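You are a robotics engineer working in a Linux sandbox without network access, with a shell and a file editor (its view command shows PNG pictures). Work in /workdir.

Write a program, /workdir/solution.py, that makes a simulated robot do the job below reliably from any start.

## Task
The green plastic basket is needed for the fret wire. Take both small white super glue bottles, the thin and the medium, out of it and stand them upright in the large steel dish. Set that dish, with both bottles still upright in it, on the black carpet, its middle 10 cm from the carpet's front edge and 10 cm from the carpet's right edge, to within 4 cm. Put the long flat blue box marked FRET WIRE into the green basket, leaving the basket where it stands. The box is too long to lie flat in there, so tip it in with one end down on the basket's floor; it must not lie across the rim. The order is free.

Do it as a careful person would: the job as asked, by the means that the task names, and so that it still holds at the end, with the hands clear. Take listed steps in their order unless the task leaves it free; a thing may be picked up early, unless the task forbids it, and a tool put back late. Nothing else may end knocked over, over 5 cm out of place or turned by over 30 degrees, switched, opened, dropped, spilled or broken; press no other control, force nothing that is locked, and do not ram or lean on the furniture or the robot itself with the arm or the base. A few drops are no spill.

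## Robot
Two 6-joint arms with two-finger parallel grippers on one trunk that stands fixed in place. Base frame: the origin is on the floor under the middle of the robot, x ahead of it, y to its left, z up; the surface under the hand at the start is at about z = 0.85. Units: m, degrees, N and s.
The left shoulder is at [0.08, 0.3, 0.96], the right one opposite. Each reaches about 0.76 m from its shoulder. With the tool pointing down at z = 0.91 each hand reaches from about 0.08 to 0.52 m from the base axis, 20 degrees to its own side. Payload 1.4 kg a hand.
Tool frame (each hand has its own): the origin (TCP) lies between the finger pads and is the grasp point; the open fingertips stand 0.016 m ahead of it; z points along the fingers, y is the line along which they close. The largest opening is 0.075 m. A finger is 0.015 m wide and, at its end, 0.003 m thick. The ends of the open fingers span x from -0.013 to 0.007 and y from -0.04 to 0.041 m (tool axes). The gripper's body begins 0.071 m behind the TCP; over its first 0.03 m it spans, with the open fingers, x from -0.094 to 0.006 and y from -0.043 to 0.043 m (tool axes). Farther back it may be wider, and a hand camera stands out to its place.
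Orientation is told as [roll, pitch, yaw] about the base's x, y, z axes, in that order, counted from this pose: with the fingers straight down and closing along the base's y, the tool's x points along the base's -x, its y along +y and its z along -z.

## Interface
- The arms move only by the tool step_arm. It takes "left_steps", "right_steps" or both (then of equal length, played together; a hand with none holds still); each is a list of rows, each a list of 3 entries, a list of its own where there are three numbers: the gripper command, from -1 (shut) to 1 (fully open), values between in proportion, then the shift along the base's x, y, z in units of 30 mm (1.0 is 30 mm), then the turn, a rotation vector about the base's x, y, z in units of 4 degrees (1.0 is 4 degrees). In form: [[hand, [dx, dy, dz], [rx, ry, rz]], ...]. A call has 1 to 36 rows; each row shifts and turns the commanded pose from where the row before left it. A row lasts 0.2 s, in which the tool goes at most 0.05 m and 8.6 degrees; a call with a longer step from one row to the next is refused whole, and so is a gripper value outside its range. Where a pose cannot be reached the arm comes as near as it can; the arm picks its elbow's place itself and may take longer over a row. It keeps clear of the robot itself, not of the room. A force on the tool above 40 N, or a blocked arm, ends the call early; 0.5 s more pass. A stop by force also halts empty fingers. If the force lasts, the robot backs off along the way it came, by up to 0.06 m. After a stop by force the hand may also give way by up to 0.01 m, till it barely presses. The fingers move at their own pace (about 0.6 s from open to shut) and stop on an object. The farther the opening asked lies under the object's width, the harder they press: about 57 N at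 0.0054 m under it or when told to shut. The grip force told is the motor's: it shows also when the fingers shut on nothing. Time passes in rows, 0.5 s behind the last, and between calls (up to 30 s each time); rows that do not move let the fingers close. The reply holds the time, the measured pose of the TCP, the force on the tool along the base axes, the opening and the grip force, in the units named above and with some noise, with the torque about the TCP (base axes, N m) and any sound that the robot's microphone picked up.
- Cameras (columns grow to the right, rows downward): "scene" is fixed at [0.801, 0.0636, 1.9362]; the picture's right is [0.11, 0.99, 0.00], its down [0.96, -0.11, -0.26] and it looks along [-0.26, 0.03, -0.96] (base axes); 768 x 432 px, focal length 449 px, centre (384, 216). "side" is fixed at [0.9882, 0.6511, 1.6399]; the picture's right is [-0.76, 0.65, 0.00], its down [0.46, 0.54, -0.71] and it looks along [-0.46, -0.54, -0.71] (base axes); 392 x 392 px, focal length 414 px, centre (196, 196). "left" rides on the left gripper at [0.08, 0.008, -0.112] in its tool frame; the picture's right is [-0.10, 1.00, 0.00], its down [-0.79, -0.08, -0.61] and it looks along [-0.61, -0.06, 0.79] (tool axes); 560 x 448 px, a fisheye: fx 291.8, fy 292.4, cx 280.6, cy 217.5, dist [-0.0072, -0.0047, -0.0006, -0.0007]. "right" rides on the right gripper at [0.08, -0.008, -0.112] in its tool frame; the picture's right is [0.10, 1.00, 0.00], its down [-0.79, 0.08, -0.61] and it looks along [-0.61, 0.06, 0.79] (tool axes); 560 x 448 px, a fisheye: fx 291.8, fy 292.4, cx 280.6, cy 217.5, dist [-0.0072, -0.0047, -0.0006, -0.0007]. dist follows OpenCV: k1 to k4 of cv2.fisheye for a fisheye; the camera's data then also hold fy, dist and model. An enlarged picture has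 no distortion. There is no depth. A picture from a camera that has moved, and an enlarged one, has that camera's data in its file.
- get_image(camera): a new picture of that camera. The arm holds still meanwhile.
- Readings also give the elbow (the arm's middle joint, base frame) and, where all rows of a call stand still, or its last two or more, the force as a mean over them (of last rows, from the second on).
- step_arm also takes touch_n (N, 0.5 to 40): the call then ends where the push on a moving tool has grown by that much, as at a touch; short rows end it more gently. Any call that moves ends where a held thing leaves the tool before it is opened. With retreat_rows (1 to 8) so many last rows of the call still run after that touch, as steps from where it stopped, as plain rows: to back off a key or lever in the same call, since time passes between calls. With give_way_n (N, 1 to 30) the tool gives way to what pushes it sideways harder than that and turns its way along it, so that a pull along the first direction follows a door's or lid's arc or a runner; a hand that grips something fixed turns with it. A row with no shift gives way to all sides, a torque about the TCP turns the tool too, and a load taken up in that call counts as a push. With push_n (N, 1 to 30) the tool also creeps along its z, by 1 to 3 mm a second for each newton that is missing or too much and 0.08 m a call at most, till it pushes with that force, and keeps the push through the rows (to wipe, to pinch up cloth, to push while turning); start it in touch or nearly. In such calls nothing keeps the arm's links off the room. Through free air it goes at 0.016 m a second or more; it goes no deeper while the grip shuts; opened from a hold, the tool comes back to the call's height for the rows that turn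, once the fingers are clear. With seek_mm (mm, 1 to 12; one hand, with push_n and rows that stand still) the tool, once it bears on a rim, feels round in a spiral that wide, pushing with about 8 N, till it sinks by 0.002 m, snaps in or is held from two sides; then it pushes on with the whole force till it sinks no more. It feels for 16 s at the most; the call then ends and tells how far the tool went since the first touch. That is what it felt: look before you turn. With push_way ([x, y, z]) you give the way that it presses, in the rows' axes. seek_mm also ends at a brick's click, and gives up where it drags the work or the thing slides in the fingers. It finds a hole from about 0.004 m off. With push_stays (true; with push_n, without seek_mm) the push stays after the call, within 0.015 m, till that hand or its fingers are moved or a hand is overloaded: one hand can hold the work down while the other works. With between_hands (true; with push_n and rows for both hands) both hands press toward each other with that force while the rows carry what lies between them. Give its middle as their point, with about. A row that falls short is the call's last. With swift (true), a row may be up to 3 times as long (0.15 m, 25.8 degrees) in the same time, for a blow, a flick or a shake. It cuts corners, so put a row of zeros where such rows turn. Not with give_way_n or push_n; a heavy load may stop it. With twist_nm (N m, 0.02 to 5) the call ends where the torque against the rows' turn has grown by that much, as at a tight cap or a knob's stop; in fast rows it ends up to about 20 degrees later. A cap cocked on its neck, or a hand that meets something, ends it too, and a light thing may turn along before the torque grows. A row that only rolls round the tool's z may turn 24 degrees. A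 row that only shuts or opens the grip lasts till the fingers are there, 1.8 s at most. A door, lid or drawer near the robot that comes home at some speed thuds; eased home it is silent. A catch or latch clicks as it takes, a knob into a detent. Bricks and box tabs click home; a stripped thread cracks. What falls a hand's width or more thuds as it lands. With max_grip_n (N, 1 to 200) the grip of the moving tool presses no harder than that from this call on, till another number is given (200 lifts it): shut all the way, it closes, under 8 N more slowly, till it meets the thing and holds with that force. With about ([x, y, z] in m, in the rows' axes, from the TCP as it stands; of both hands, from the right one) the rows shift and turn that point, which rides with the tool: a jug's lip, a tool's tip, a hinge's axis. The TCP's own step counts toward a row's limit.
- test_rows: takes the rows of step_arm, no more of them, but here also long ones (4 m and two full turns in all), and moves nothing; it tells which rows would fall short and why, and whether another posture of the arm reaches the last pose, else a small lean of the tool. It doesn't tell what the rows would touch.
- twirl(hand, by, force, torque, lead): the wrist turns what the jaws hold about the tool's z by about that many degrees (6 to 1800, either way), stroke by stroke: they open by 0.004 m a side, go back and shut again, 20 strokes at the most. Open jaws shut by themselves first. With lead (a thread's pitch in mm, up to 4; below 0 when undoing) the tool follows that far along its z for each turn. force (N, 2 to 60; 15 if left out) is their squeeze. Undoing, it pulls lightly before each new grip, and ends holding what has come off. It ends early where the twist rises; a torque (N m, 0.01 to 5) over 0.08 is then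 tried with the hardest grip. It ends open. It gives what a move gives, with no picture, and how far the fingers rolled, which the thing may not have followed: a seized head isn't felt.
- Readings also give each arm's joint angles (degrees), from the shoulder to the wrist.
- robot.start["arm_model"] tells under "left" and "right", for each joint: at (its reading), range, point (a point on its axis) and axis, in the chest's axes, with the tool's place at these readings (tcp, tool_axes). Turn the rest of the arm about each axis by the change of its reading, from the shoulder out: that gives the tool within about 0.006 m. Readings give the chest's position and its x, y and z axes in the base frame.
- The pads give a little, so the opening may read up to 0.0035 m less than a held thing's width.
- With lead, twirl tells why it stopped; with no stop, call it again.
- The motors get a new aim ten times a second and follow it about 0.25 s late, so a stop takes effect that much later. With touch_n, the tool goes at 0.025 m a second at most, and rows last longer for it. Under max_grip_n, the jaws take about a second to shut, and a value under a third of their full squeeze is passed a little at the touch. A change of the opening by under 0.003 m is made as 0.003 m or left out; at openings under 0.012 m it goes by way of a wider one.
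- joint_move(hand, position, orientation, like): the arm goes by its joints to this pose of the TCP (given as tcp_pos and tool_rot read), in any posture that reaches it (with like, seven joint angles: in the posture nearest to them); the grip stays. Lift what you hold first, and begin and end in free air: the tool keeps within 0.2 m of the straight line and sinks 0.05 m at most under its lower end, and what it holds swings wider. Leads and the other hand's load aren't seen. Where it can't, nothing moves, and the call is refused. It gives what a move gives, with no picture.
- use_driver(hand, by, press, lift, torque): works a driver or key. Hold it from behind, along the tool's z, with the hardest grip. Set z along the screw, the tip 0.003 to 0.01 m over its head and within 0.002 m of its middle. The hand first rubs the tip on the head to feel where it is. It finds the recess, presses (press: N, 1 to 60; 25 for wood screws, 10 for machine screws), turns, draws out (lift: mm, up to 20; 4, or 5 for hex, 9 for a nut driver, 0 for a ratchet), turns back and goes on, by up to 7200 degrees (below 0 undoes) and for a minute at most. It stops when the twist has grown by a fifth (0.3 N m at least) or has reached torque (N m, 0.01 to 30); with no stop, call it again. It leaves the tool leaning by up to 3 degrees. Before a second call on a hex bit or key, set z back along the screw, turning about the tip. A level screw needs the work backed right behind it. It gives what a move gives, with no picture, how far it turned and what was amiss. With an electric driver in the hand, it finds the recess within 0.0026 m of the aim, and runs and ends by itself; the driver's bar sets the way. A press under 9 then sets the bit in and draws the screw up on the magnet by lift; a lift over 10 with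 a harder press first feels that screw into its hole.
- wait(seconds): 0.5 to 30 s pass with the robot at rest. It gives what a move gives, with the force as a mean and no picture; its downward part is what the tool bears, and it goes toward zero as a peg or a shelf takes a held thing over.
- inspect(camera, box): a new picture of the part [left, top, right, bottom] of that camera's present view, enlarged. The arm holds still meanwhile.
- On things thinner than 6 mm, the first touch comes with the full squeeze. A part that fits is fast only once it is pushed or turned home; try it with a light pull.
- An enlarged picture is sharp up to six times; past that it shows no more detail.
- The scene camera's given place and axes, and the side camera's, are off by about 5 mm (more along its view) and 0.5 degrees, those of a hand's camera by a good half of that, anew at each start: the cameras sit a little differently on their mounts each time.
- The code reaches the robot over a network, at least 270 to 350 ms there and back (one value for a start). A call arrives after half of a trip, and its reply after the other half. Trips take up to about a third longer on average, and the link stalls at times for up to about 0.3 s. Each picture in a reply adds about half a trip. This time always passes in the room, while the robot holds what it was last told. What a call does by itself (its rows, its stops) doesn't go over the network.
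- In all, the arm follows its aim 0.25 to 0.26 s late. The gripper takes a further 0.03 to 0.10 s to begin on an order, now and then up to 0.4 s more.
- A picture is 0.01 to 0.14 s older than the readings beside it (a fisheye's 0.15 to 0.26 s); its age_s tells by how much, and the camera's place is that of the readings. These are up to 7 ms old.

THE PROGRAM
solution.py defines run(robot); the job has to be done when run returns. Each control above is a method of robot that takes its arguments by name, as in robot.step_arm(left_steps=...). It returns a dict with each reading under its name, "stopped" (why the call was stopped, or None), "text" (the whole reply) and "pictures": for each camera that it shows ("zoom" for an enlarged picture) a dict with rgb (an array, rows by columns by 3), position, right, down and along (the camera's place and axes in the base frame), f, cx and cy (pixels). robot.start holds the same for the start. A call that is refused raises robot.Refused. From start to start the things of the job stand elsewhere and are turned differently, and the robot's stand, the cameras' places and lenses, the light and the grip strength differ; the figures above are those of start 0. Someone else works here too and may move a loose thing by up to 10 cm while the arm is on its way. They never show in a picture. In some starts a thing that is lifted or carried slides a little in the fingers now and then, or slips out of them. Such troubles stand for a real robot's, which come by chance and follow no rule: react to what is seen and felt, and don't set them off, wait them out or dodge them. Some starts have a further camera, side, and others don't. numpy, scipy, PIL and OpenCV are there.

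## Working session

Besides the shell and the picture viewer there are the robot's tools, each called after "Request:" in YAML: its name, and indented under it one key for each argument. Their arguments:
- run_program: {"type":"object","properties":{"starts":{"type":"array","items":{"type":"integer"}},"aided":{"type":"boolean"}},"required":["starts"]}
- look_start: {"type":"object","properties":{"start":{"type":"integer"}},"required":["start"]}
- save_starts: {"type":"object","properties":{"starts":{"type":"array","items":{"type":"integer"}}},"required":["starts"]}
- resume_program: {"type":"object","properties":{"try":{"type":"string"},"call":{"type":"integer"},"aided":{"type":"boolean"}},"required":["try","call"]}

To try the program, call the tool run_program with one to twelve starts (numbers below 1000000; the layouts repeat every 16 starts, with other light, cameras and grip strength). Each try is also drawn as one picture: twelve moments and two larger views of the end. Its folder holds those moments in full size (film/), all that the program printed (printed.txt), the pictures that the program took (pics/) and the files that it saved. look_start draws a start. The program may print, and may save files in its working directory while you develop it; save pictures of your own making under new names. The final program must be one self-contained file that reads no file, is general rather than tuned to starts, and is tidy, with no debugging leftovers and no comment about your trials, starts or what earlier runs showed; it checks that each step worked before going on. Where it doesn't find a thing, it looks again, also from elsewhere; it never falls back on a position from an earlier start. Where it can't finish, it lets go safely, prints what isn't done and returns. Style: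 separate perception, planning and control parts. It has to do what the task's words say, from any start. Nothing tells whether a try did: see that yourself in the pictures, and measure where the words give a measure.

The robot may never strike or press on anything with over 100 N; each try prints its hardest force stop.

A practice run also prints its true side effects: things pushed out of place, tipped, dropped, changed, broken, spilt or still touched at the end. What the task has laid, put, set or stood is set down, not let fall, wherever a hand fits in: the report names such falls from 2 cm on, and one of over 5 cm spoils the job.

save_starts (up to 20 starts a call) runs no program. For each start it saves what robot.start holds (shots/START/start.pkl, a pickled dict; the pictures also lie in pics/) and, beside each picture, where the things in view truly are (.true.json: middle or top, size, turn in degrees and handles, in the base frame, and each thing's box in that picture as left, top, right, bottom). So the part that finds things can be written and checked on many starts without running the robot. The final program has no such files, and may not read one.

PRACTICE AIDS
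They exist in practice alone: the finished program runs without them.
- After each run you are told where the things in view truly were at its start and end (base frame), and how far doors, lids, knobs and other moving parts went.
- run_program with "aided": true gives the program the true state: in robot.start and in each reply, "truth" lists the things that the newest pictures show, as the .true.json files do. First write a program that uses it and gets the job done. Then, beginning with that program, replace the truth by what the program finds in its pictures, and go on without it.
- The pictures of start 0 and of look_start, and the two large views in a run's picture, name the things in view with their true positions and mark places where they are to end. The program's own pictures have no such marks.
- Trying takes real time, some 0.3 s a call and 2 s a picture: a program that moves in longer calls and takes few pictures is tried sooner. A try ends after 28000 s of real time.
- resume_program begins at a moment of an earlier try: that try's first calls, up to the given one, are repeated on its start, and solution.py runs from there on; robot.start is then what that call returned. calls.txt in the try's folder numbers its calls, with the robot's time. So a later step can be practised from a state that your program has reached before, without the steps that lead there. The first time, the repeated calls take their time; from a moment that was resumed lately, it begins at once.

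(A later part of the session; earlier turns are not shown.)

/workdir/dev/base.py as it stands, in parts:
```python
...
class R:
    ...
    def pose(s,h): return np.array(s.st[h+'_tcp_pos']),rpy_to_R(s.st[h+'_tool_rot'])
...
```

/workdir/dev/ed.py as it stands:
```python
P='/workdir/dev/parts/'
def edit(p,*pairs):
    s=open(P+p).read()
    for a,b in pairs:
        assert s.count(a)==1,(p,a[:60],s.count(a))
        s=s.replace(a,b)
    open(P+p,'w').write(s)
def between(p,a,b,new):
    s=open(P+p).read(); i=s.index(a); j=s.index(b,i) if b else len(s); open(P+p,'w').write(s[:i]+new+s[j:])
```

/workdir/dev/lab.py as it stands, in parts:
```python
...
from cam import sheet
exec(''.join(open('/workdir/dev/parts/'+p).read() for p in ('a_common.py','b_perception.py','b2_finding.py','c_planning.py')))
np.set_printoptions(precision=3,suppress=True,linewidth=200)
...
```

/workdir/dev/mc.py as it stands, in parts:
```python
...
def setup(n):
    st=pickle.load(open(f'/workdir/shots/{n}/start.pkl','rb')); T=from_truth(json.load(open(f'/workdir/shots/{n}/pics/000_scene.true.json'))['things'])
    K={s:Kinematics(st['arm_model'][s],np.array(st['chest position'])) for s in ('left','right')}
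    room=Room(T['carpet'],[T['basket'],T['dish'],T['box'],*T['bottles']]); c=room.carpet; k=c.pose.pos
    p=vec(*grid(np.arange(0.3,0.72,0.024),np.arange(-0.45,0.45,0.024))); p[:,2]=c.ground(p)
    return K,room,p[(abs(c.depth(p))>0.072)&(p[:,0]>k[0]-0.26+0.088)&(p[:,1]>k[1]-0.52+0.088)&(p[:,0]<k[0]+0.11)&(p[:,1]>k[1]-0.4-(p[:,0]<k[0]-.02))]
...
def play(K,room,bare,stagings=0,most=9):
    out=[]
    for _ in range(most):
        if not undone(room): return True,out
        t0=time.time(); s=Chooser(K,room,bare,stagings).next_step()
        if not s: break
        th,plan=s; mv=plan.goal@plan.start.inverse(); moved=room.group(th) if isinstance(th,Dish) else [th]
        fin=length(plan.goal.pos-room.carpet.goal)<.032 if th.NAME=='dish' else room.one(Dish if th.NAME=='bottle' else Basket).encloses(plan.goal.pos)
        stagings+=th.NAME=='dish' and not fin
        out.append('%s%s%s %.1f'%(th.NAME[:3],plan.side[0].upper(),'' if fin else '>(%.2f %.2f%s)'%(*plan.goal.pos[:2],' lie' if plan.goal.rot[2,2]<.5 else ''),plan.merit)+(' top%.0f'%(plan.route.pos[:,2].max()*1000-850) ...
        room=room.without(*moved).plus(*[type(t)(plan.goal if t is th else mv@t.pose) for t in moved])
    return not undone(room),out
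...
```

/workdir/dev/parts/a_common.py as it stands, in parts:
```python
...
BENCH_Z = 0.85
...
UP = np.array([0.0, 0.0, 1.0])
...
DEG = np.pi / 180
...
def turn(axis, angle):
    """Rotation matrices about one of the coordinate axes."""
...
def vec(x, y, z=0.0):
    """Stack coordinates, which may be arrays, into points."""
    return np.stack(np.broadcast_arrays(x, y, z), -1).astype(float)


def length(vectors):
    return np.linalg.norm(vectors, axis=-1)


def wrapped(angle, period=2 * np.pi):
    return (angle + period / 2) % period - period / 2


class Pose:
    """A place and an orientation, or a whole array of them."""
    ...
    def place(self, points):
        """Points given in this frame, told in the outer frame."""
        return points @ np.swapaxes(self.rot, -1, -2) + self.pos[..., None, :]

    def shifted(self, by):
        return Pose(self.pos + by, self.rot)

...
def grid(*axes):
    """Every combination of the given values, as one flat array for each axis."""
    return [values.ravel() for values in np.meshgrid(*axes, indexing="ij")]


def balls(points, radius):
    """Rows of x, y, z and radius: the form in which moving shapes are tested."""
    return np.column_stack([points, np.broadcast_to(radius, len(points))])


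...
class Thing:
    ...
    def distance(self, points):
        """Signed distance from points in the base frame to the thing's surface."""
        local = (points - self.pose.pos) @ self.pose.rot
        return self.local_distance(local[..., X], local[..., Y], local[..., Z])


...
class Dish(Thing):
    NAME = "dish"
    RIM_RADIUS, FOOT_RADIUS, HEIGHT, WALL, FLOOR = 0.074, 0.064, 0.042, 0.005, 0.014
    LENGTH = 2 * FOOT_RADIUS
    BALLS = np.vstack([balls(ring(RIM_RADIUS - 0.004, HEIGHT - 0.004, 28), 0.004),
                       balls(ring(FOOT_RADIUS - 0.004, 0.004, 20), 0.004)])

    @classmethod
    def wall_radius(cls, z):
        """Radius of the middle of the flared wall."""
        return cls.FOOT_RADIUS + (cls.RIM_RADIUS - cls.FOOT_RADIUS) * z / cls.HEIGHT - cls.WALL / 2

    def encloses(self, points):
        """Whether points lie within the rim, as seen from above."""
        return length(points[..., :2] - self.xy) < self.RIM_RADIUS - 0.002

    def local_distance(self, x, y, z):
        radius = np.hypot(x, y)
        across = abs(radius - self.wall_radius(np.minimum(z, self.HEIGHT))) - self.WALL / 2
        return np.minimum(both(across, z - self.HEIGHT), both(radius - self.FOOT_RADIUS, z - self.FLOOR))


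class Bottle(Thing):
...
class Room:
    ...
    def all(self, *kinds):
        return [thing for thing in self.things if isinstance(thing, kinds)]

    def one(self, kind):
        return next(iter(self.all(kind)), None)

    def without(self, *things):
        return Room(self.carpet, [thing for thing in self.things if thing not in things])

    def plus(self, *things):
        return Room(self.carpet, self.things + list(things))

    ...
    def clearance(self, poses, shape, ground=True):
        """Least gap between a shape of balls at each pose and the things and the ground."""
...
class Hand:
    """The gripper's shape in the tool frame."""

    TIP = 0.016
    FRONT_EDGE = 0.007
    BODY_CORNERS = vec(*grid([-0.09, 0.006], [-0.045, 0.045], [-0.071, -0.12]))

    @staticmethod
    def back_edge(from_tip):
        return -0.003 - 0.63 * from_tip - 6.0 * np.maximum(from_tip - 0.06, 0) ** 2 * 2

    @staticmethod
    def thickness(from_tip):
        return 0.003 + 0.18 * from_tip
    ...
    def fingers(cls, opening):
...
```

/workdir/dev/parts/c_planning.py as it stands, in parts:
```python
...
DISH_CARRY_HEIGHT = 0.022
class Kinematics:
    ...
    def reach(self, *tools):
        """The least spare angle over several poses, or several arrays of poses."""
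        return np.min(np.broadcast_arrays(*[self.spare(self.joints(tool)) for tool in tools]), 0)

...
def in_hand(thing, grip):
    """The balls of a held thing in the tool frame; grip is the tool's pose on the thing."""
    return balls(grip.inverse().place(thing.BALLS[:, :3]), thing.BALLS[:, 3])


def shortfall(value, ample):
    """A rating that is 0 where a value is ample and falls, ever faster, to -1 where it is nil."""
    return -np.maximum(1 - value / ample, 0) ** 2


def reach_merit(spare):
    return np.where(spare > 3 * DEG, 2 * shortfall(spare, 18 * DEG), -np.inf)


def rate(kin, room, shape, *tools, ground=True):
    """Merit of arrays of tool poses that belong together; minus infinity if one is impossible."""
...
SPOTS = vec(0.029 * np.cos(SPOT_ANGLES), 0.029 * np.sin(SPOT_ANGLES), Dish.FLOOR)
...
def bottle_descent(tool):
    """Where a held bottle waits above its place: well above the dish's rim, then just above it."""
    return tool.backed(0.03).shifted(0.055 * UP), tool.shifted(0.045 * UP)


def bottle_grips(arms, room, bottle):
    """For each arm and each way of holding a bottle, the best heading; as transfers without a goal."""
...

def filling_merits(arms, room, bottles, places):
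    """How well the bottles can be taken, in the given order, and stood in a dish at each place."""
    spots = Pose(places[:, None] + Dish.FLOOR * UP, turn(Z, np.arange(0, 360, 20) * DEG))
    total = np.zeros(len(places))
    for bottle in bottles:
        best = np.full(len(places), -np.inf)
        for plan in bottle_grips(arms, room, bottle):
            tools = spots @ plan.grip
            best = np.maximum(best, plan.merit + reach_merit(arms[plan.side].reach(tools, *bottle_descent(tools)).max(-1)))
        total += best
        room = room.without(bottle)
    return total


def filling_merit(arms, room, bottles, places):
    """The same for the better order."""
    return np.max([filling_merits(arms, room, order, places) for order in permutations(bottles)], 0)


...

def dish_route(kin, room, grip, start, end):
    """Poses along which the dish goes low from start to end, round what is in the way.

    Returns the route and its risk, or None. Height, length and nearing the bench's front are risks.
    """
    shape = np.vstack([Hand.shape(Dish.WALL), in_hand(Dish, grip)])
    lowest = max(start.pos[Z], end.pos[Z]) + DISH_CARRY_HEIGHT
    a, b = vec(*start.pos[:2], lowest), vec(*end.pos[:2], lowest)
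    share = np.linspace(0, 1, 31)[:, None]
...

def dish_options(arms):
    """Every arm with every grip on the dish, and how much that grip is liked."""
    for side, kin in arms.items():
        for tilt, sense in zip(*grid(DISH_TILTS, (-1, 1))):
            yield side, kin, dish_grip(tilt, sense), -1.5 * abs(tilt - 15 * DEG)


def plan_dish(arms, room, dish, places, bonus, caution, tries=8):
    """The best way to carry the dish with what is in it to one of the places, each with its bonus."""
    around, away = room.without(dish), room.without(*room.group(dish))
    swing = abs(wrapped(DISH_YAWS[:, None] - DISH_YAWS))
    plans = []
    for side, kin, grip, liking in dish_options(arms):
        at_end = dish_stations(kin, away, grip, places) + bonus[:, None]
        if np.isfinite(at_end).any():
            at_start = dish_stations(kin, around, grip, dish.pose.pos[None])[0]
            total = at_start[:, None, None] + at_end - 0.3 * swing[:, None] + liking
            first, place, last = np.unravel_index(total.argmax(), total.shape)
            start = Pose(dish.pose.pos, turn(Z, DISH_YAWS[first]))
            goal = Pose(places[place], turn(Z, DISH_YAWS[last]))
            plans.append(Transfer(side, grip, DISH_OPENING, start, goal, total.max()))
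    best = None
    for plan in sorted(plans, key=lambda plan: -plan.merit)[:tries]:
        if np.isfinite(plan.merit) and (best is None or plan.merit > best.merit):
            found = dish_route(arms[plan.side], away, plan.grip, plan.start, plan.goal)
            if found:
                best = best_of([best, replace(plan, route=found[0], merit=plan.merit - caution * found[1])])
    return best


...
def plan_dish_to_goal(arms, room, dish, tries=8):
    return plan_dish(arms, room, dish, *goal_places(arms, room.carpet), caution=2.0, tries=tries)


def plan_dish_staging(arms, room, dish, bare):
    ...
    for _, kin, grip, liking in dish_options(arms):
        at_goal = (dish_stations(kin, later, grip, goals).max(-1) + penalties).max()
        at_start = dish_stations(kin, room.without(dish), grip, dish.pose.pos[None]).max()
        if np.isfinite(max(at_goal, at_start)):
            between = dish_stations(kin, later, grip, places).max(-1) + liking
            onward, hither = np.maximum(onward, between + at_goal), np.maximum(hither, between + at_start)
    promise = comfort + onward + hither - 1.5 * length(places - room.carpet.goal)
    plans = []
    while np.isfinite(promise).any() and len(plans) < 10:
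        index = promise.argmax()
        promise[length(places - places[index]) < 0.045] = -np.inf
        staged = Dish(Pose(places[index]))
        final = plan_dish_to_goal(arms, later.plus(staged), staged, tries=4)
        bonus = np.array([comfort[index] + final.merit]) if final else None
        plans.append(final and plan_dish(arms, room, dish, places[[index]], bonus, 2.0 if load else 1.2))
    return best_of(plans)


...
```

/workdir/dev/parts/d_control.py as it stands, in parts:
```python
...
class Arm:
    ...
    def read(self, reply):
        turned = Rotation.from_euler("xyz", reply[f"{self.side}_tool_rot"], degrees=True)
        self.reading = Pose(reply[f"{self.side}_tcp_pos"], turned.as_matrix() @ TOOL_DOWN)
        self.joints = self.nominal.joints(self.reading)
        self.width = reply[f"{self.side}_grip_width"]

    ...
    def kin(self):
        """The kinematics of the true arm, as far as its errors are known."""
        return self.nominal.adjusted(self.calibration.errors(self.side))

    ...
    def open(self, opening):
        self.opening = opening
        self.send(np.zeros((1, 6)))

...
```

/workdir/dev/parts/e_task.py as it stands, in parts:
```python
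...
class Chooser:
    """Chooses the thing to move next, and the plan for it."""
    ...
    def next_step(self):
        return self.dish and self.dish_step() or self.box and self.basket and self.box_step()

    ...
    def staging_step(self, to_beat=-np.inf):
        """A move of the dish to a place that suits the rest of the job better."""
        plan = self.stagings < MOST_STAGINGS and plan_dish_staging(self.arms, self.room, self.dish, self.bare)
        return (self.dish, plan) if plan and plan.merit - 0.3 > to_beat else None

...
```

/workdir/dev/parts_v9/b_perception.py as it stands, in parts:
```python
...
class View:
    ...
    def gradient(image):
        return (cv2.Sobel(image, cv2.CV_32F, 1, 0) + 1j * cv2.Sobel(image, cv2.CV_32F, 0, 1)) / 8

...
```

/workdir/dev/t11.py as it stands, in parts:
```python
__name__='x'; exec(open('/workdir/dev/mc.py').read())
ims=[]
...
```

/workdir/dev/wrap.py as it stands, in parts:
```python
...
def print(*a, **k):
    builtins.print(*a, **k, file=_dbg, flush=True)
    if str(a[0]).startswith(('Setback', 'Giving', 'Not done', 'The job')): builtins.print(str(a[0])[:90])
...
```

View /workdir/pics/v.png

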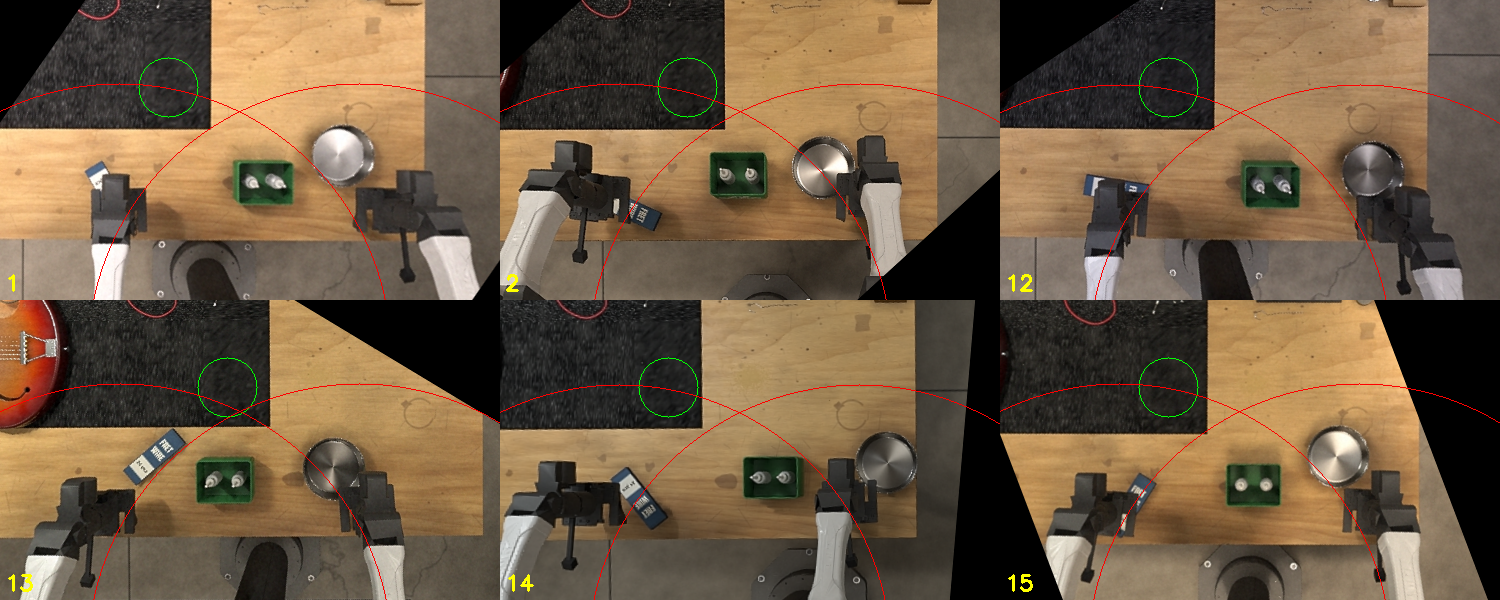

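```bash
cd /workdir && python3 - <<'E'
exec(open('/workdir/dev/ed.py').read())
between('c_planning.py','def dish_route','def dish_options','''def dish_route(kin, room, grip, start, end, caution):
    """Poses along which the dish goes low from start to end, round what is in the way.

    Returns the route and its risk, or None. It is a risk to pass over other things or toward the
    bench's front edge; height and length count by caution.
    """
    shape = np.vstack([Hand.shape(Dish.WALL), in_hand(Dish, grip)])
    lowest = max(start.pos[Z], end.pos[Z]) + DISH_CARRY_HEIGHT
    a, b = vec(*start.pos[:2], lowest), vec(*end.pos[:2], lowest)
    share = np.linspace(0, 1, 31)[:, None]
    across, along = grid(np.arange(-0.4, 0.41, 0.04), [-0.4, 0, 0.4])
    bows = across[:, None] * np.cross(UP, b - a) / max(length(b - a), 1e-3) + along[:, None] * (b - a)
    places = a + share * (b - a) + 2 * share * (1 - share) * bows[:, None]
    routes = Pose(places, turn(Z, start.yaw + share[:, 0] * wrapped(end.yaw - start.yaw)))
    routes = routes[kin.reach(routes @ grip).min(-1) > 2 * DEG]
    if not len(routes.pos):
        return None
    tools = routes @ grip
    end_gaps = room.clearance(tools[0, [0, -1]], shape)
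    needed = np.minimum(0.016, (end_gaps - 0.002 + 0.15 * length(routes.pos[..., None, :] - [a, b])).min(-1))
    rises = np.zeros(needed.shape)
    blocked = np.ones(needed.shape, bool)
    for rise in (0.0, 0.007, 0.015, 0.025, 0.04, 0.06, 0.085, 0.12):
        rises[blocked] = rise
        blocked[blocked] = room.clearance(tools[blocked].shifted(rise * UP), shape) < needed[blocked]
    apart = length(routes.pos[:, :, None] - routes.pos[:, None])
    rises = np.maximum((rises[:, None] - 0.5 * np.maximum(apart - 0.02, 0)).max(-1), 0)
    strides = length(np.gradient(routes.pos, axis=1))
    below = vec(routes.pos[..., X], routes.pos[..., Y], BENCH_Z + 0.007)
    over = [(thing.distance(below) < Dish.FOOT_RADIUS) * (30 if isinstance(thing, Basket) else 10) for thing in room.things]
    routes = routes.shifted(rises[..., None] * UP)
    spare = kin.reach(routes @ grip).min(-1)
    risk = (caution * (25 * rises.max(-1) + 0.8 * strides.sum(-1)) + (sum(over) * strides).sum(-1)
            + 80 * (min(a[X], b[X]) - routes.pos[..., X].min(-1)) - 1.5 * shortfall(spare, 10 * DEG))
    risk[blocked.any(-1) | (spare < 2 * DEG)] = np.inf
    return (routes[risk.argmin()], risk.min()) if np.isfinite(risk.min()) else None


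''')
edit('c_planning.py',("2.0 if load else 1.2","2.0 if load else 0.7"),("plan.grip, plan.start, plan.goal)","plan.grip, plan.start, plan.goal, caution)"),("plan.merit - caution * found[1]","plan.merit - found[1]"))
s=open('/workdir/dev/mc.py').read()
s=s.replace("' top%.0f'%(plan.route.pos[:,2].max()*1000-850)","' top%.0f over%.0f'%(plan.route.pos[:,2].max()*1000-850,1000*max(0,.064-room.one(Basket).distance(plan.route.pos*[1,1,0]+[0,0,.857]).min()))")
open('/workdir/dev/mc.py','w').write(s)
E
(python3 dev/mc.py plain 0 1 2 8 > /tmp/a.txt 2>&1 &  python3 dev/mc.py plain 10 12 13 14 15 > /tmp/b.txt 2>&1; wait); cat /tmp/a.txt /tmp/b.txt
```

```text
plain 0 OK disR>(0.47 -0.07) -4.7 top22 over0 24s | botL -1.6 | botL -0.7 | disL -2.2 top35 over0 | boxL -0.6
plain 1 OK disR>(0.54 0.20) -7.9 top107 over0 26s | botL -2.9 | botL -1.0 | disL -1.2 top28 over0 | boxL -0.7
plain 2 OK botR -1.8 30s | botR -0.5 | disL -4.8 top88 over0 | boxL -0.6
plain 8 OK disL>(0.54 0.32) -4.4 top47 over0 38s | botL -1.7 | botL -0.3 | disL -1.3 top28 over0 | boxL -0.7
plain 10 OK disR>(0.61 -0.02) -4.8 top22 over0 32s | botR -12.2 | botL -4.1 | disL -0.8 top28 over0 | boxL -1.0
plain 12 OK disR>(0.54 0.13) -7.5 top107 over0 21s | botL -2.8 | botR -0.8 | disL -1.2 top28 over0 | boxL -0.8
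plain 13 OK disL>(0.54 0.41) -8.1 top107 over0 | botL -1.6 | botL -0.3 | disL -3.0 top28 over0 | boxL -0.7
plain 14 OK disR>(0.47 0.05) -5.8 top82 over0 25s | botR -1.6 | botR -0.3 | disL -1.4 top28 over0 | boxL -0.9
plain 15 OK disR>(0.52 -0.21) -9.4 top22 over0 20s | botR -1.6 | botR -0.4 | disL -7.1 top88 over15 | boxL -0.7
```

```bash
cd /workdir && python3 - <<'E'
exec(open('/workdir/dev/ed.py').read())
between('a_common.py','    @classmethod\n    def shape',None,'''    @classmethod
    def shape(cls, opening):
        return np.vstack([cls.fingers(opening), cls.BODY])


''')
edit('a_common.py',('''    BODY_CORNERS = vec(''','''    BODY = np.vstack([balls(vec(*grid(np.linspace(-0.082, -0.006, 5), np.linspace(-0.033, 0.033, 5), [-0.083])), 0.014),
                      balls(vec(-0.044, 0, [-0.115, -0.145, -0.175, -0.21]), 0.04),
                      balls(vec(np.linspace(0.0, 0.07, 6), 0, np.linspace(-0.135, -0.126, 6)), 0.016),
                      balls(vec([0.088], 0, -0.122), 0.029)])
    BODY_CORNERS = vec('''),('''    """The gripper's shape in the tool frame."""''','''    """The gripper's shape in the tool frame; its body is the palm, the wrist, the camera's stalk and the camera."""'''),
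("- 6.0 * np.maximum(from_tip - 0.06, 0) ** 2 * 2","- 12 * np.maximum(from_tip - 0.06, 0) ** 2"))
between('c_planning.py','def filling_merits','def filling_merit(','''def filling_merits(arms, room, bottles, places):
    """How well the bottles can be taken, in the given order, and stood in a dish at each place."""
    spots = Pose(places[:, None] + Dish.FLOOR * UP, turn(Z, np.arange(0, 360, 20) * DEG))
    total = np.zeros(len(places))
    for bottle in bottles:
        best, plans, room = np.full(len(places), -np.inf), bottle_grips(arms, room, bottle), room.without(bottle)
        for plan in plans:
            kin, tools = arms[plan.side], spots[best < plan.merit] @ plan.grip
            rating = np.minimum(rate(kin, room, Hand.BODY, tools), reach_merit(kin.reach(*bottle_descent(tools))))
            best[best < plan.merit] = np.maximum(best[best < plan.merit], plan.merit + rating.max(-1))
        total += best
    return total


''')
edit('c_planning.py',("len(plans) < 10","len(plans) < 16"),("2.0 if load else 0.7","2.5 if load else 0.7"),("caution=2.0","caution=2.5"))
E
(python3 dev/mc.py plain 0 1 2 8 3 > /tmp/a.txt 2>&1 &  python3 dev/mc.py plain 10 12 13 14 15 > /tmp/b.txt 2>&1; wait); cat /tmp/a.txt /tmp/b.txt
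```

```text
plain 0 OK disR>(0.47 -0.07) -5.0 top22 over0 36s | botL -1.6 | botL -0.7 | disL -2.5 top35 over0 | boxL -0.6
plain 1 OK disR>(0.54 0.20) -7.9 top107 over0 26s | botL -2.9 | botL -1.0 | disL -1.3 top28 over0 | boxL -0.7
plain 2 OK botR -1.8 33s | botR -0.5 | disL -5.7 top88 over0 | boxL -0.6
plain 8 OK disL>(0.54 0.32) -4.5 top47 over0 37s | botL -1.7 | botL -0.3 | disL -1.4 top28 over0 | boxL -0.7
plain 3 OK disR>(0.42 -0.09) -2.4 top22 over0 21s | botL -0.7 | botL -1.1 | disL -1.3 top28 over0 | boxL -0.7
plain 10 OK disR>(0.59 -0.07) -5.4 top22 over0 37s | botR -2.5 | botR -0.3 | disL -1.0 top28 over0 | boxL -1.0
plain 12 OK disR>(0.54 0.13) -8.0 top107 over0 | botL -2.8 | botR -0.8 | disL -1.3 top28 over0 | boxL -0.8
plain 13 OK disL>(0.54 0.41) -8.3 top107 over0 21s | botL -1.6 | botL -0.3 | disL -3.2 top28 over0 | boxL -0.7
plain 14 OK disR>(0.47 0.05) -5.9 top82 over0 | botR -1.6 | botR -0.3 | disL -1.5 top28 over0 | boxL -0.9
plain 15 OK disR>(0.52 -0.21) -10.4 top22 over0 | botR -1.6 | botR -0.4 | disL -8.1 top88 over15 | boxL -0.7
```

```bash
cd /workdir && cat > dev/t8.py <<'E'
__name__='x'; exec(open('/workdir/dev/mc.py').read())
f=plan_dish
def plan_dish(arms,room,dish,places,bonus,caution,tries=8):
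    r=f(arms,room,dish,places,bonus,caution,tries)
    if len(places)==1: print('  ',dish.xy,'->',places[0][:2],'bonus %.2f'%bonus[0],None if r is None else '%s %.2f top %.3f'%(r.side,r.merit,r.route.pos[:,2].max()))
    return r
for n in map(int,sys.argv[1:]):
    K,room,bare=setup(n); print(n); Chooser(K,room,bare,0).next_step()
    d=room.one(Dish); room=room.without(*room.all(Bottle)).plus(*[Bottle(Pose(d.pose.pos+SPOTS[i])) for i in (4,13)]); print('loaded',plan_dish_to_goal(K,room,d) and plan_dish_to_goal(K,room,d).merit); Chooser(K,room,bare,0).staging_step()
E
python3 dev/t8.py 15
```

```text
15
   [ 0.57 -0.24] -> [ 0.468 -0.234] bonus -11.43 right -11.78 top 0.872
   [ 0.57 -0.24] -> [ 0.516 -0.21 ] bonus -10.04 right -10.37 top 0.872
   [ 0.57 -0.24] -> [ 0.468 -0.282] bonus -10.69 right -11.06 top 0.872
   [ 0.57 -0.24] -> [ 0.516 -0.258] bonus -12.56 right -12.89 top 0.872
   [ 0.57 -0.24] -> [0.468 0.126] bonus -4.97 right -12.24 top 0.957
   [ 0.57 -0.24] -> [0.516 0.126] bonus -5.44 right -11.61 top 0.957
   [ 0.57 -0.24] -> [ 0.588 -0.186] bonus -19.93 right -20.27 top 0.872
   [ 0.57 -0.24] -> [ 0.66  -0.042] bonus -11.16 right -12.30 top 0.872
   [ 0.57 -0.24] -> [ 0.66 -0.09] bonus -23.95 right -24.81 top 0.872
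   [ 0.57 -0.24] -> [0.66  0.006] bonus -10.16 right -24.72 top 0.872
loaded None
   [ 0.57 -0.24] -> [ 0.468 -0.234] bonus -9.52 right -10.03 top 0.872
   [ 0.57 -0.24] -> [0.468 0.126] bonus -1.92 right -14.68 top 0.957
   [ 0.57 -0.24] -> [0.54  0.126] bonus -1.77 right -8.34 top 0.932
   [ 0.57 -0.24] -> [ 0.516 -0.21 ] bonus -8.13 right -8.55 top 0.872
   [ 0.57 -0.24] -> [ 0.468 -0.282] bonus -8.79 right -9.31 top 0.872
   [ 0.57 -0.24] -> [ 0.66  -0.018] bonus -1.75 right -3.22 top 0.872
   [ 0.57 -0.24] -> [ 0.516 -0.258] bonus -10.65 right -11.07 top 0.872
   [ 0.57 -0.24] -> [0.708 0.006] bonus -1.85 right -4.49 top 0.872
   [ 0.57 -0.24] -> [ 0.66  -0.066] bonus -26.86 right -27.75 top 0.872
   [ 0.57 -0.24] -> [ 0.588 -0.186] bonus -18.02 right -18.44 top 0.872
   [ 0.57 -0.24] -> [ 0.708 -0.042] bonus -6.93 right -8.58 top 0.872
```

```bash
cd /workdir && ls dev dev/parts && wc -l dev/parts/* && cat dev/build.sh && cat dev/parts/e_task*
```

```text
dev:
aided_task.py
ak.py
base.py
build.sh
build_aided.sh
cam.py
e1.py
e2.py
e3.py
e4.py
e5.py
ed.py
err.pkl
kin.py
lab.py
m16.py
mc.py
p1.py
p2.py
p3.py
p4.py
p5.py
p6.py
parts
parts_v9
q1.py
q2.py
q3.py
q4.py
q5.py
q6.py
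r44.pkl
summ.py
t1.py
t10.py
t11.py
t2.py
t3.py
t4.py
t5.py
t6.py
t7.py
t8.py
t9.py
v1.py
v2.py
v3.py
v4.py
v5.py
v6.py
v7.py
wrap.py

dev/parts:
a_common.py
b2_finding.py
b_perception.py
c_planning.py
d_control.py
e_task.py
  347 dev/parts/a_common.py
  270 dev/parts/b2_finding.py
  294 dev/parts/b_perception.py
  543 dev/parts/c_planning.py
  211 dev/parts/d_control.py
  315 dev/parts/e_task.py
 1980 total
cd /workdir/dev
cat parts/a_common.py parts/b_perception.py parts/b2_finding.py > ../solution.py
printf '\n\n' >> ../solution.py
cat parts/c_planning.py parts/d_control.py parts/e_task.py >> ../solution.py
[ "$1" = final ] || cat wrap.py $2 >> ../solution.py
python3 -m py_compile ../solution.py && wc -l ../solution.py
# ======================================================================================
# The job: look, choose the next step, carry it out, and look again
# ======================================================================================

GOAL_TOLERANCE = 0.032
MOST_STEPS = 22
MOST_STAGINGS = 4


@dataclass
class Handling:
    """How a kind of thing is taken and let go."""

    approach: Callable
    force: float
    widths: tuple
    release: tuple
    sag: float = 0.0

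    def fits(self, width):
        return self.widths[0] < width < self.widths[1]


HANDLING = {
    Bottle: Handling(bottle_approach, 15, (0.022, 0.032), (0.037, BOTTLE_OPENING)),
    Dish: Handling(dish_approach, 40, (0.0015, 0.012), (0.015, DISH_OPENING), sag=0.014),
    Box: Handling(box_approach, 25, (0.044, 0.055), (BOX_RELEASE_OPENING,)),
}


def undone(room):
    """The parts of the job that a room shows are still to be done."""
    basket, dish, box = room.one(Basket), room.one(Dish), room.one(Box)
    checks = {
        "both bottles upright in the dish": dish and sum(bottle.stands_in(dish) for bottle in room.all(Bottle)) == 2,
        "the dish at its place on the carpet": dish and length(dish.xy - room.carpet.goal[:2]) < GOAL_TOLERANCE,
        "the box tipped into the basket": box and basket and box.tipped_into(basket),
    }
    return [name for name, done in checks.items() if not done]


class Chooser:
    """Chooses the thing to move next, and the plan for it."""

    def __init__(self, arms, room, bare, stagings):
        self.arms, self.room, self.bare, self.stagings = arms, room, bare, stagings
        self.basket, self.dish, self.box = (room.one(kind) for kind in (Basket, Dish, Box))
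        self.waiting = [bottle for bottle in room.all(Bottle) if not (self.dish and bottle.stands_in(self.dish))]

    def next_step(self):
        return self.dish and self.dish_step() or self.box and self.basket and self.box_step()

    def dish_step(self):
        """The next step toward a filled dish at its goal."""
        room, arms, dish = self.room, self.arms, self.dish
        if not self.waiting and length(dish.xy - room.carpet.goal[:2]) < GOAL_TOLERANCE:
            return None
        final = plan_dish_to_goal(arms, room.without(*self.waiting), dish)
        if not self.waiting:
            return (dish, final) if final else self.staging_step()
        if len(room.group(dish)) == 1 and not self.stagings:
            merit = final.merit + filling_merit(arms, room, self.waiting, dish.pose.pos[None])[0] if final else -np.inf
            staging = merit < -2.5 and self.staging_step(merit)
            if staging:
                return staging
        fallen = [bottle for bottle in self.waiting if bottle in room.group(dish)]
        return (self.rescue_step(fallen) if fallen else self.filling_step()) or self.staging_step()

    def staging_step(self, to_beat=-np.inf):
        """A move of the dish to a place that suits the rest of the job better."""
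        plan = self.stagings < MOST_STAGINGS and plan_dish_staging(self.arms, self.room, self.dish, self.bare)
        return (self.dish, plan) if plan and plan.merit - 0.3 > to_beat else None

    def bottle_step(self, bottle, directly=True):
        """Into the dish if that goes well, else by way of a bare place."""
        spots = spot_merits(self.arms, self.room, self.dish, len(self.waiting) > 1)
        plan = plan_bottle(self.arms, self.room, bottle, self.dish, spots) if directly else None
        if plan is None or plan.merit < spots.max() - 6:
            plan = best_of([plan, plan_bottle_relay(self.arms, self.room, bottle, self.dish, spots, self.bare)])
        return plan and (bottle, plan)

    def filling_step(self):
        def ease(order):
            return order[0].upright, filling_merits(self.arms, self.room, order, self.dish.pose.pos[None])[0]

        steps = (self.bottle_step(bottle) for bottle in max(permutations(self.waiting), key=ease))
        return next(filter(None, steps), None)

    def rescue_step(self, fallen):
        """Take up a bottle that has fallen over in the dish, or first the one that stands in its way."""
        for bottle in self.room.all(Bottle):
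            if bottle not in self.waiting and hindrance(self.arms, self.room, fallen[0], bottle) > 4:
                step = self.bottle_step(bottle, directly=False)
                if step:
                    return step
        steps = [self.bottle_step(bottle, directly=len(fallen) == 1) for bottle in fallen]
        return max(filter(None, steps), key=lambda step: step[1].merit, default=None)

    def box_step(self):
        room, box, basket = self.room, self.box, self.basket
        if box.tipped_into(basket) or any(bottle in room.group(basket) for bottle in self.waiting):
            return None
        plan = plan_box(self.arms, room, box, basket)
        if plan is None or plan.merit < -6:
            plan = best_of([plan, plan_box_relay(self.arms, room, box, basket, self.bare)])
        return plan and (box, plan)


class Job:
    def __init__(self, robot):
        self.eyes, self.calibration = Eyes(robot), Calibration()
        self.arms = {side: Arm(robot, side, self.calibration) for side in ("left", "right")}
        self.room = Room(None, [])
        self.bare = np.zeros((0, 3))
        self.stagings = 0

    # ---- looking ---------------------------------------------------------------------

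    def park(self):
        for arm in self.arms.values():
            for _ in range(3):
                with suppress(Setback):
                    if not arm.parked:
                        arm.travel(self.room, None, speed=0.16)
                    break
                arm.lift(0.05)

    def viewpoints(self):
        """The cameras in the order in which they are tried; a hand's is first held over the bench."""
        yield from (camera for camera in ("scene", "side", "scene") if camera in self.eyes.balances)
        for side, arm in self.arms.items():
            arm.travel(self.room, Pose([0.34, arm.kin.base[Y] / 2, 1.08], turn(Y, -10 * DEG) @ TOOL_DOWN))
            yield side
            self.park()

    def survey(self):
        """With the arms out of the way, find everything anew."""
        self.park()
        room = Room(self.room.carpet, [])
        for camera in self.viewpoints():
            overview = self.eyes.overview(camera)
            room = self.eyes.search(camera, overview, room)
            if camera == "scene" and room.one(Dish):
                self.bare = bare_places(overview, room.carpet, room.one(Dish))
            if room.complete:
                break
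        self.room = room

    def sees(self, arm, target, load=None):
        """Whether the hand's camera sees target at its place; if so, the hand's errors are learnt from that."""
        view = self.eyes.hand_view(arm.side, arm.reading, arm.width, load)
        spread = self.calibration.spread(arm)
        seen, quality = measure_hand(view, arm.reading, arm.tool, np.clip(1.4 * spread, *SEARCH_SPREADS),
                                     self.room.group(target), self.room.vessels)
        if quality < 0.5 or length(seen.pos - arm.tool.pos) > 0.014 + 2.6 * spread[:3].max():
            return False
        self.calibration.learn(arm, seen)
        return True

    def align(self, arm, target, load=None):
        if not self.sees(arm, target, load):
            raise Setback(f"the {target.NAME} is not where it was seen")

    # ---- taking, carrying and setting down -------------------------------------------

    def take(self, arm, thing, plan):
        """Go to a thing, looking twice on the way, and grip it."""
        handling, tool = HANDLING[type(thing)], plan.start @ plan.grip
        far, near = handling.approach(tool)
        arm.open(plan.opening)
        arm.travel(self.room, far)
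        for _ in range(2):
            self.align(arm, thing)
            arm.settle(near)
        if isinstance(thing, Box) and thing.flat:
            arm.lower_onto(tool)
        else:
            arm.settle(tool, 0.04)
        arm.shut(handling.force)
        if not handling.fits(arm.width):
            arm.open(plan.opening)
            arm.glide(near, far)
            raise Setback(f"the fingers missed the {thing.NAME}")

    def carry_bottle(self, arm, plan):
        load, dish = in_hand(Bottle, plan.grip), self.room.one(Dish)
        high, low = bottle_descent(plan.goal @ plan.grip)
        arm.travel(self.room, high, load, speed=0.1)
        if dish.encloses(plan.goal.pos):
            self.align(arm, dish, load)
        arm.glide(high, low)
        return plan.grip

    def carry_dish(self, arm, plan):
        tools = plan.route @ plan.grip
        arm.settle(tools[0], 0.025)
        arm.carry(tools)
        return plan.grip

    def carry_box(self, arm, plan):
        basket = self.room.one(Basket)
        arm.travel(self.room, box_descent(plan.goal @ plan.grip), in_hand(Box, plan.grip), speed=0.1)
        grip, quality = measure_grip(self.eyes.hand_view(arm.side, arm.reading, arm.width), arm.reading, Box, plan.grip)
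        if quality < LIKELY or arm.kin.reach(plan.goal @ grip, box_descent(plan.goal @ grip)) < -3 * DEG:
            raise Setback("the box has slid in the fingers")
        if basket.encloses(plan.goal.pos) and not self.sees(arm, basket, in_hand(Box, grip)):
            if not self.eyes.confirms(basket):
                raise Setback("the basket is not where it was seen")
        arm.settle(box_descent(plan.goal @ grip))
        return grip

    def let_go(self, arm, handling):
        for opening in handling.release:
            arm.open(opening)
        arm.glide(*handling.approach(arm.tool)[::-1])

    def put_back(self, arm, kind, plan, height):
        """Set a thing, which may now hang lower in the fingers, down where it was taken."""
        above = (plan.start @ plan.grip).shifted(height * UP)
        if kind is Dish:
            tools = plan.route @ plan.grip
            arm.carry(tools[length(tools.pos - arm.tool.pos).argmin()::-1])
        elif length((arm.tool.pos - above.pos)[:2]) > 0.015:
            above = above.shifted(0.05 * UP)
            arm.travel(self.room, above, in_hand(kind, plan.grip.shifted(0.05 * UP)), speed=0.06)
        else:
            above = above.shifted(vec(0, 0, arm.tool.pos[Z] - above.pos[Z]))
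        arm.feel_down(above, height + 0.08, HANDLING[kind].sag)
        self.let_go(arm, HANDLING[kind])

    def move(self, thing, plan):
        """Carry out a transfer; if that fails with the thing in hand, put it back."""
        arm, kind, handling = self.arms[plan.side], type(thing), HANDLING[type(thing)]
        riding = self.room.group(thing) if kind is Dish else [thing]
        height = DISH_CARRY_HEIGHT if kind is Dish else lift_height(self.room, thing)
        if kind is Box and self.room.one(Basket).encloses(plan.goal.pos):
            self.preview(arm, plan)
        self.take(arm, thing, plan)
        self.room, moved = self.room.without(*riding), Pose()
        try:
            if kind is not Dish:
                arm.lift(height)
            grip = {Bottle: self.carry_bottle, Dish: self.carry_dish, Box: self.carry_box}[kind](arm, plan)
            if not handling.fits(arm.width):
                raise Setback(f"the {thing.NAME} has slid in the fingers")
            arm.lower_onto(plan.goal @ grip, handling.sag)
            self.let_go(arm, handling)
            moved = plan.goal @ plan.start.inverse()
        except Setback:
            if arm.holds():
                self.put_back(arm, kind, plan, height)
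            else:
                moved = Pose(vec(*((arm.tool @ plan.grip.inverse()).pos - plan.start.pos)[:2]))
            raise
        finally:
            self.room = self.room.plus(*(type(rider)(moved @ rider.pose) for rider in riding))

    def preview(self, arm, plan):
        """Look at the basket from where the box will be held over it, as the box will hide most of it."""
        arm.open(plan.opening)
        arm.travel(self.room, box_descent(plan.goal @ plan.grip))
        self.align(arm, self.room.one(Basket))

    def withdraw(self):
        """After a setback, lower whatever is still held until it is borne, and lift the hand clear."""
        for arm in self.arms.values():
            if arm.holds():
                with suppress(Setback):
                    arm.feel_down(arm.tool, 0.2, HANDLING[Dish].sag)
                with suppress(Setback):
                    arm.open(min(arm.width + 0.012, FULL_OPENING))
            if not arm.parked:
                with suppress(Setback):
                    arm.lift(0.08, 0.05)

    # ---- the round of work -----------------------------------------------------------

    def attempt(self, thing, plan):
        """Make a move; after a setback, trust the calibration less and prefer another grip."""
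        arm = self.arms[plan.side]
        try:
            self.move(thing, plan)
            self.stagings += isinstance(thing, Dish) and length(plan.goal.pos - self.room.carpet.goal) > GOAL_TOLERANCE
        except Setback as setback:
            print(f"Setback: {setback}.")
            arm.nominal.shunned.append(arm.kin.joints(plan.start @ plan.grip))
            self.withdraw()
            self.calibration.doubt()

    def choose(self):
        arms = {side: arm.kin for side, arm in self.arms.items()}
        return Chooser(arms, self.room, self.bare, self.stagings).next_step()

    def work(self):
        for arm in self.arms.values():
            arm.lift(0.12, 0.11)
        self.survey()
        for _ in range(MOST_STEPS):
            step = self.choose()
            if not step:
                break
            self.attempt(*step)
            self.survey()


def run(robot):
    job = Job(robot)
    try:
        job.work()
    except (Setback, robot.Refused) as setback:
        print(f"Giving up: {setback}.")
        with suppress(robot.Refused):
            job.withdraw()
    left = undone(job.room)
    print("Not done: " + "; ".join(left) + "." if left else "The job is done.")
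```

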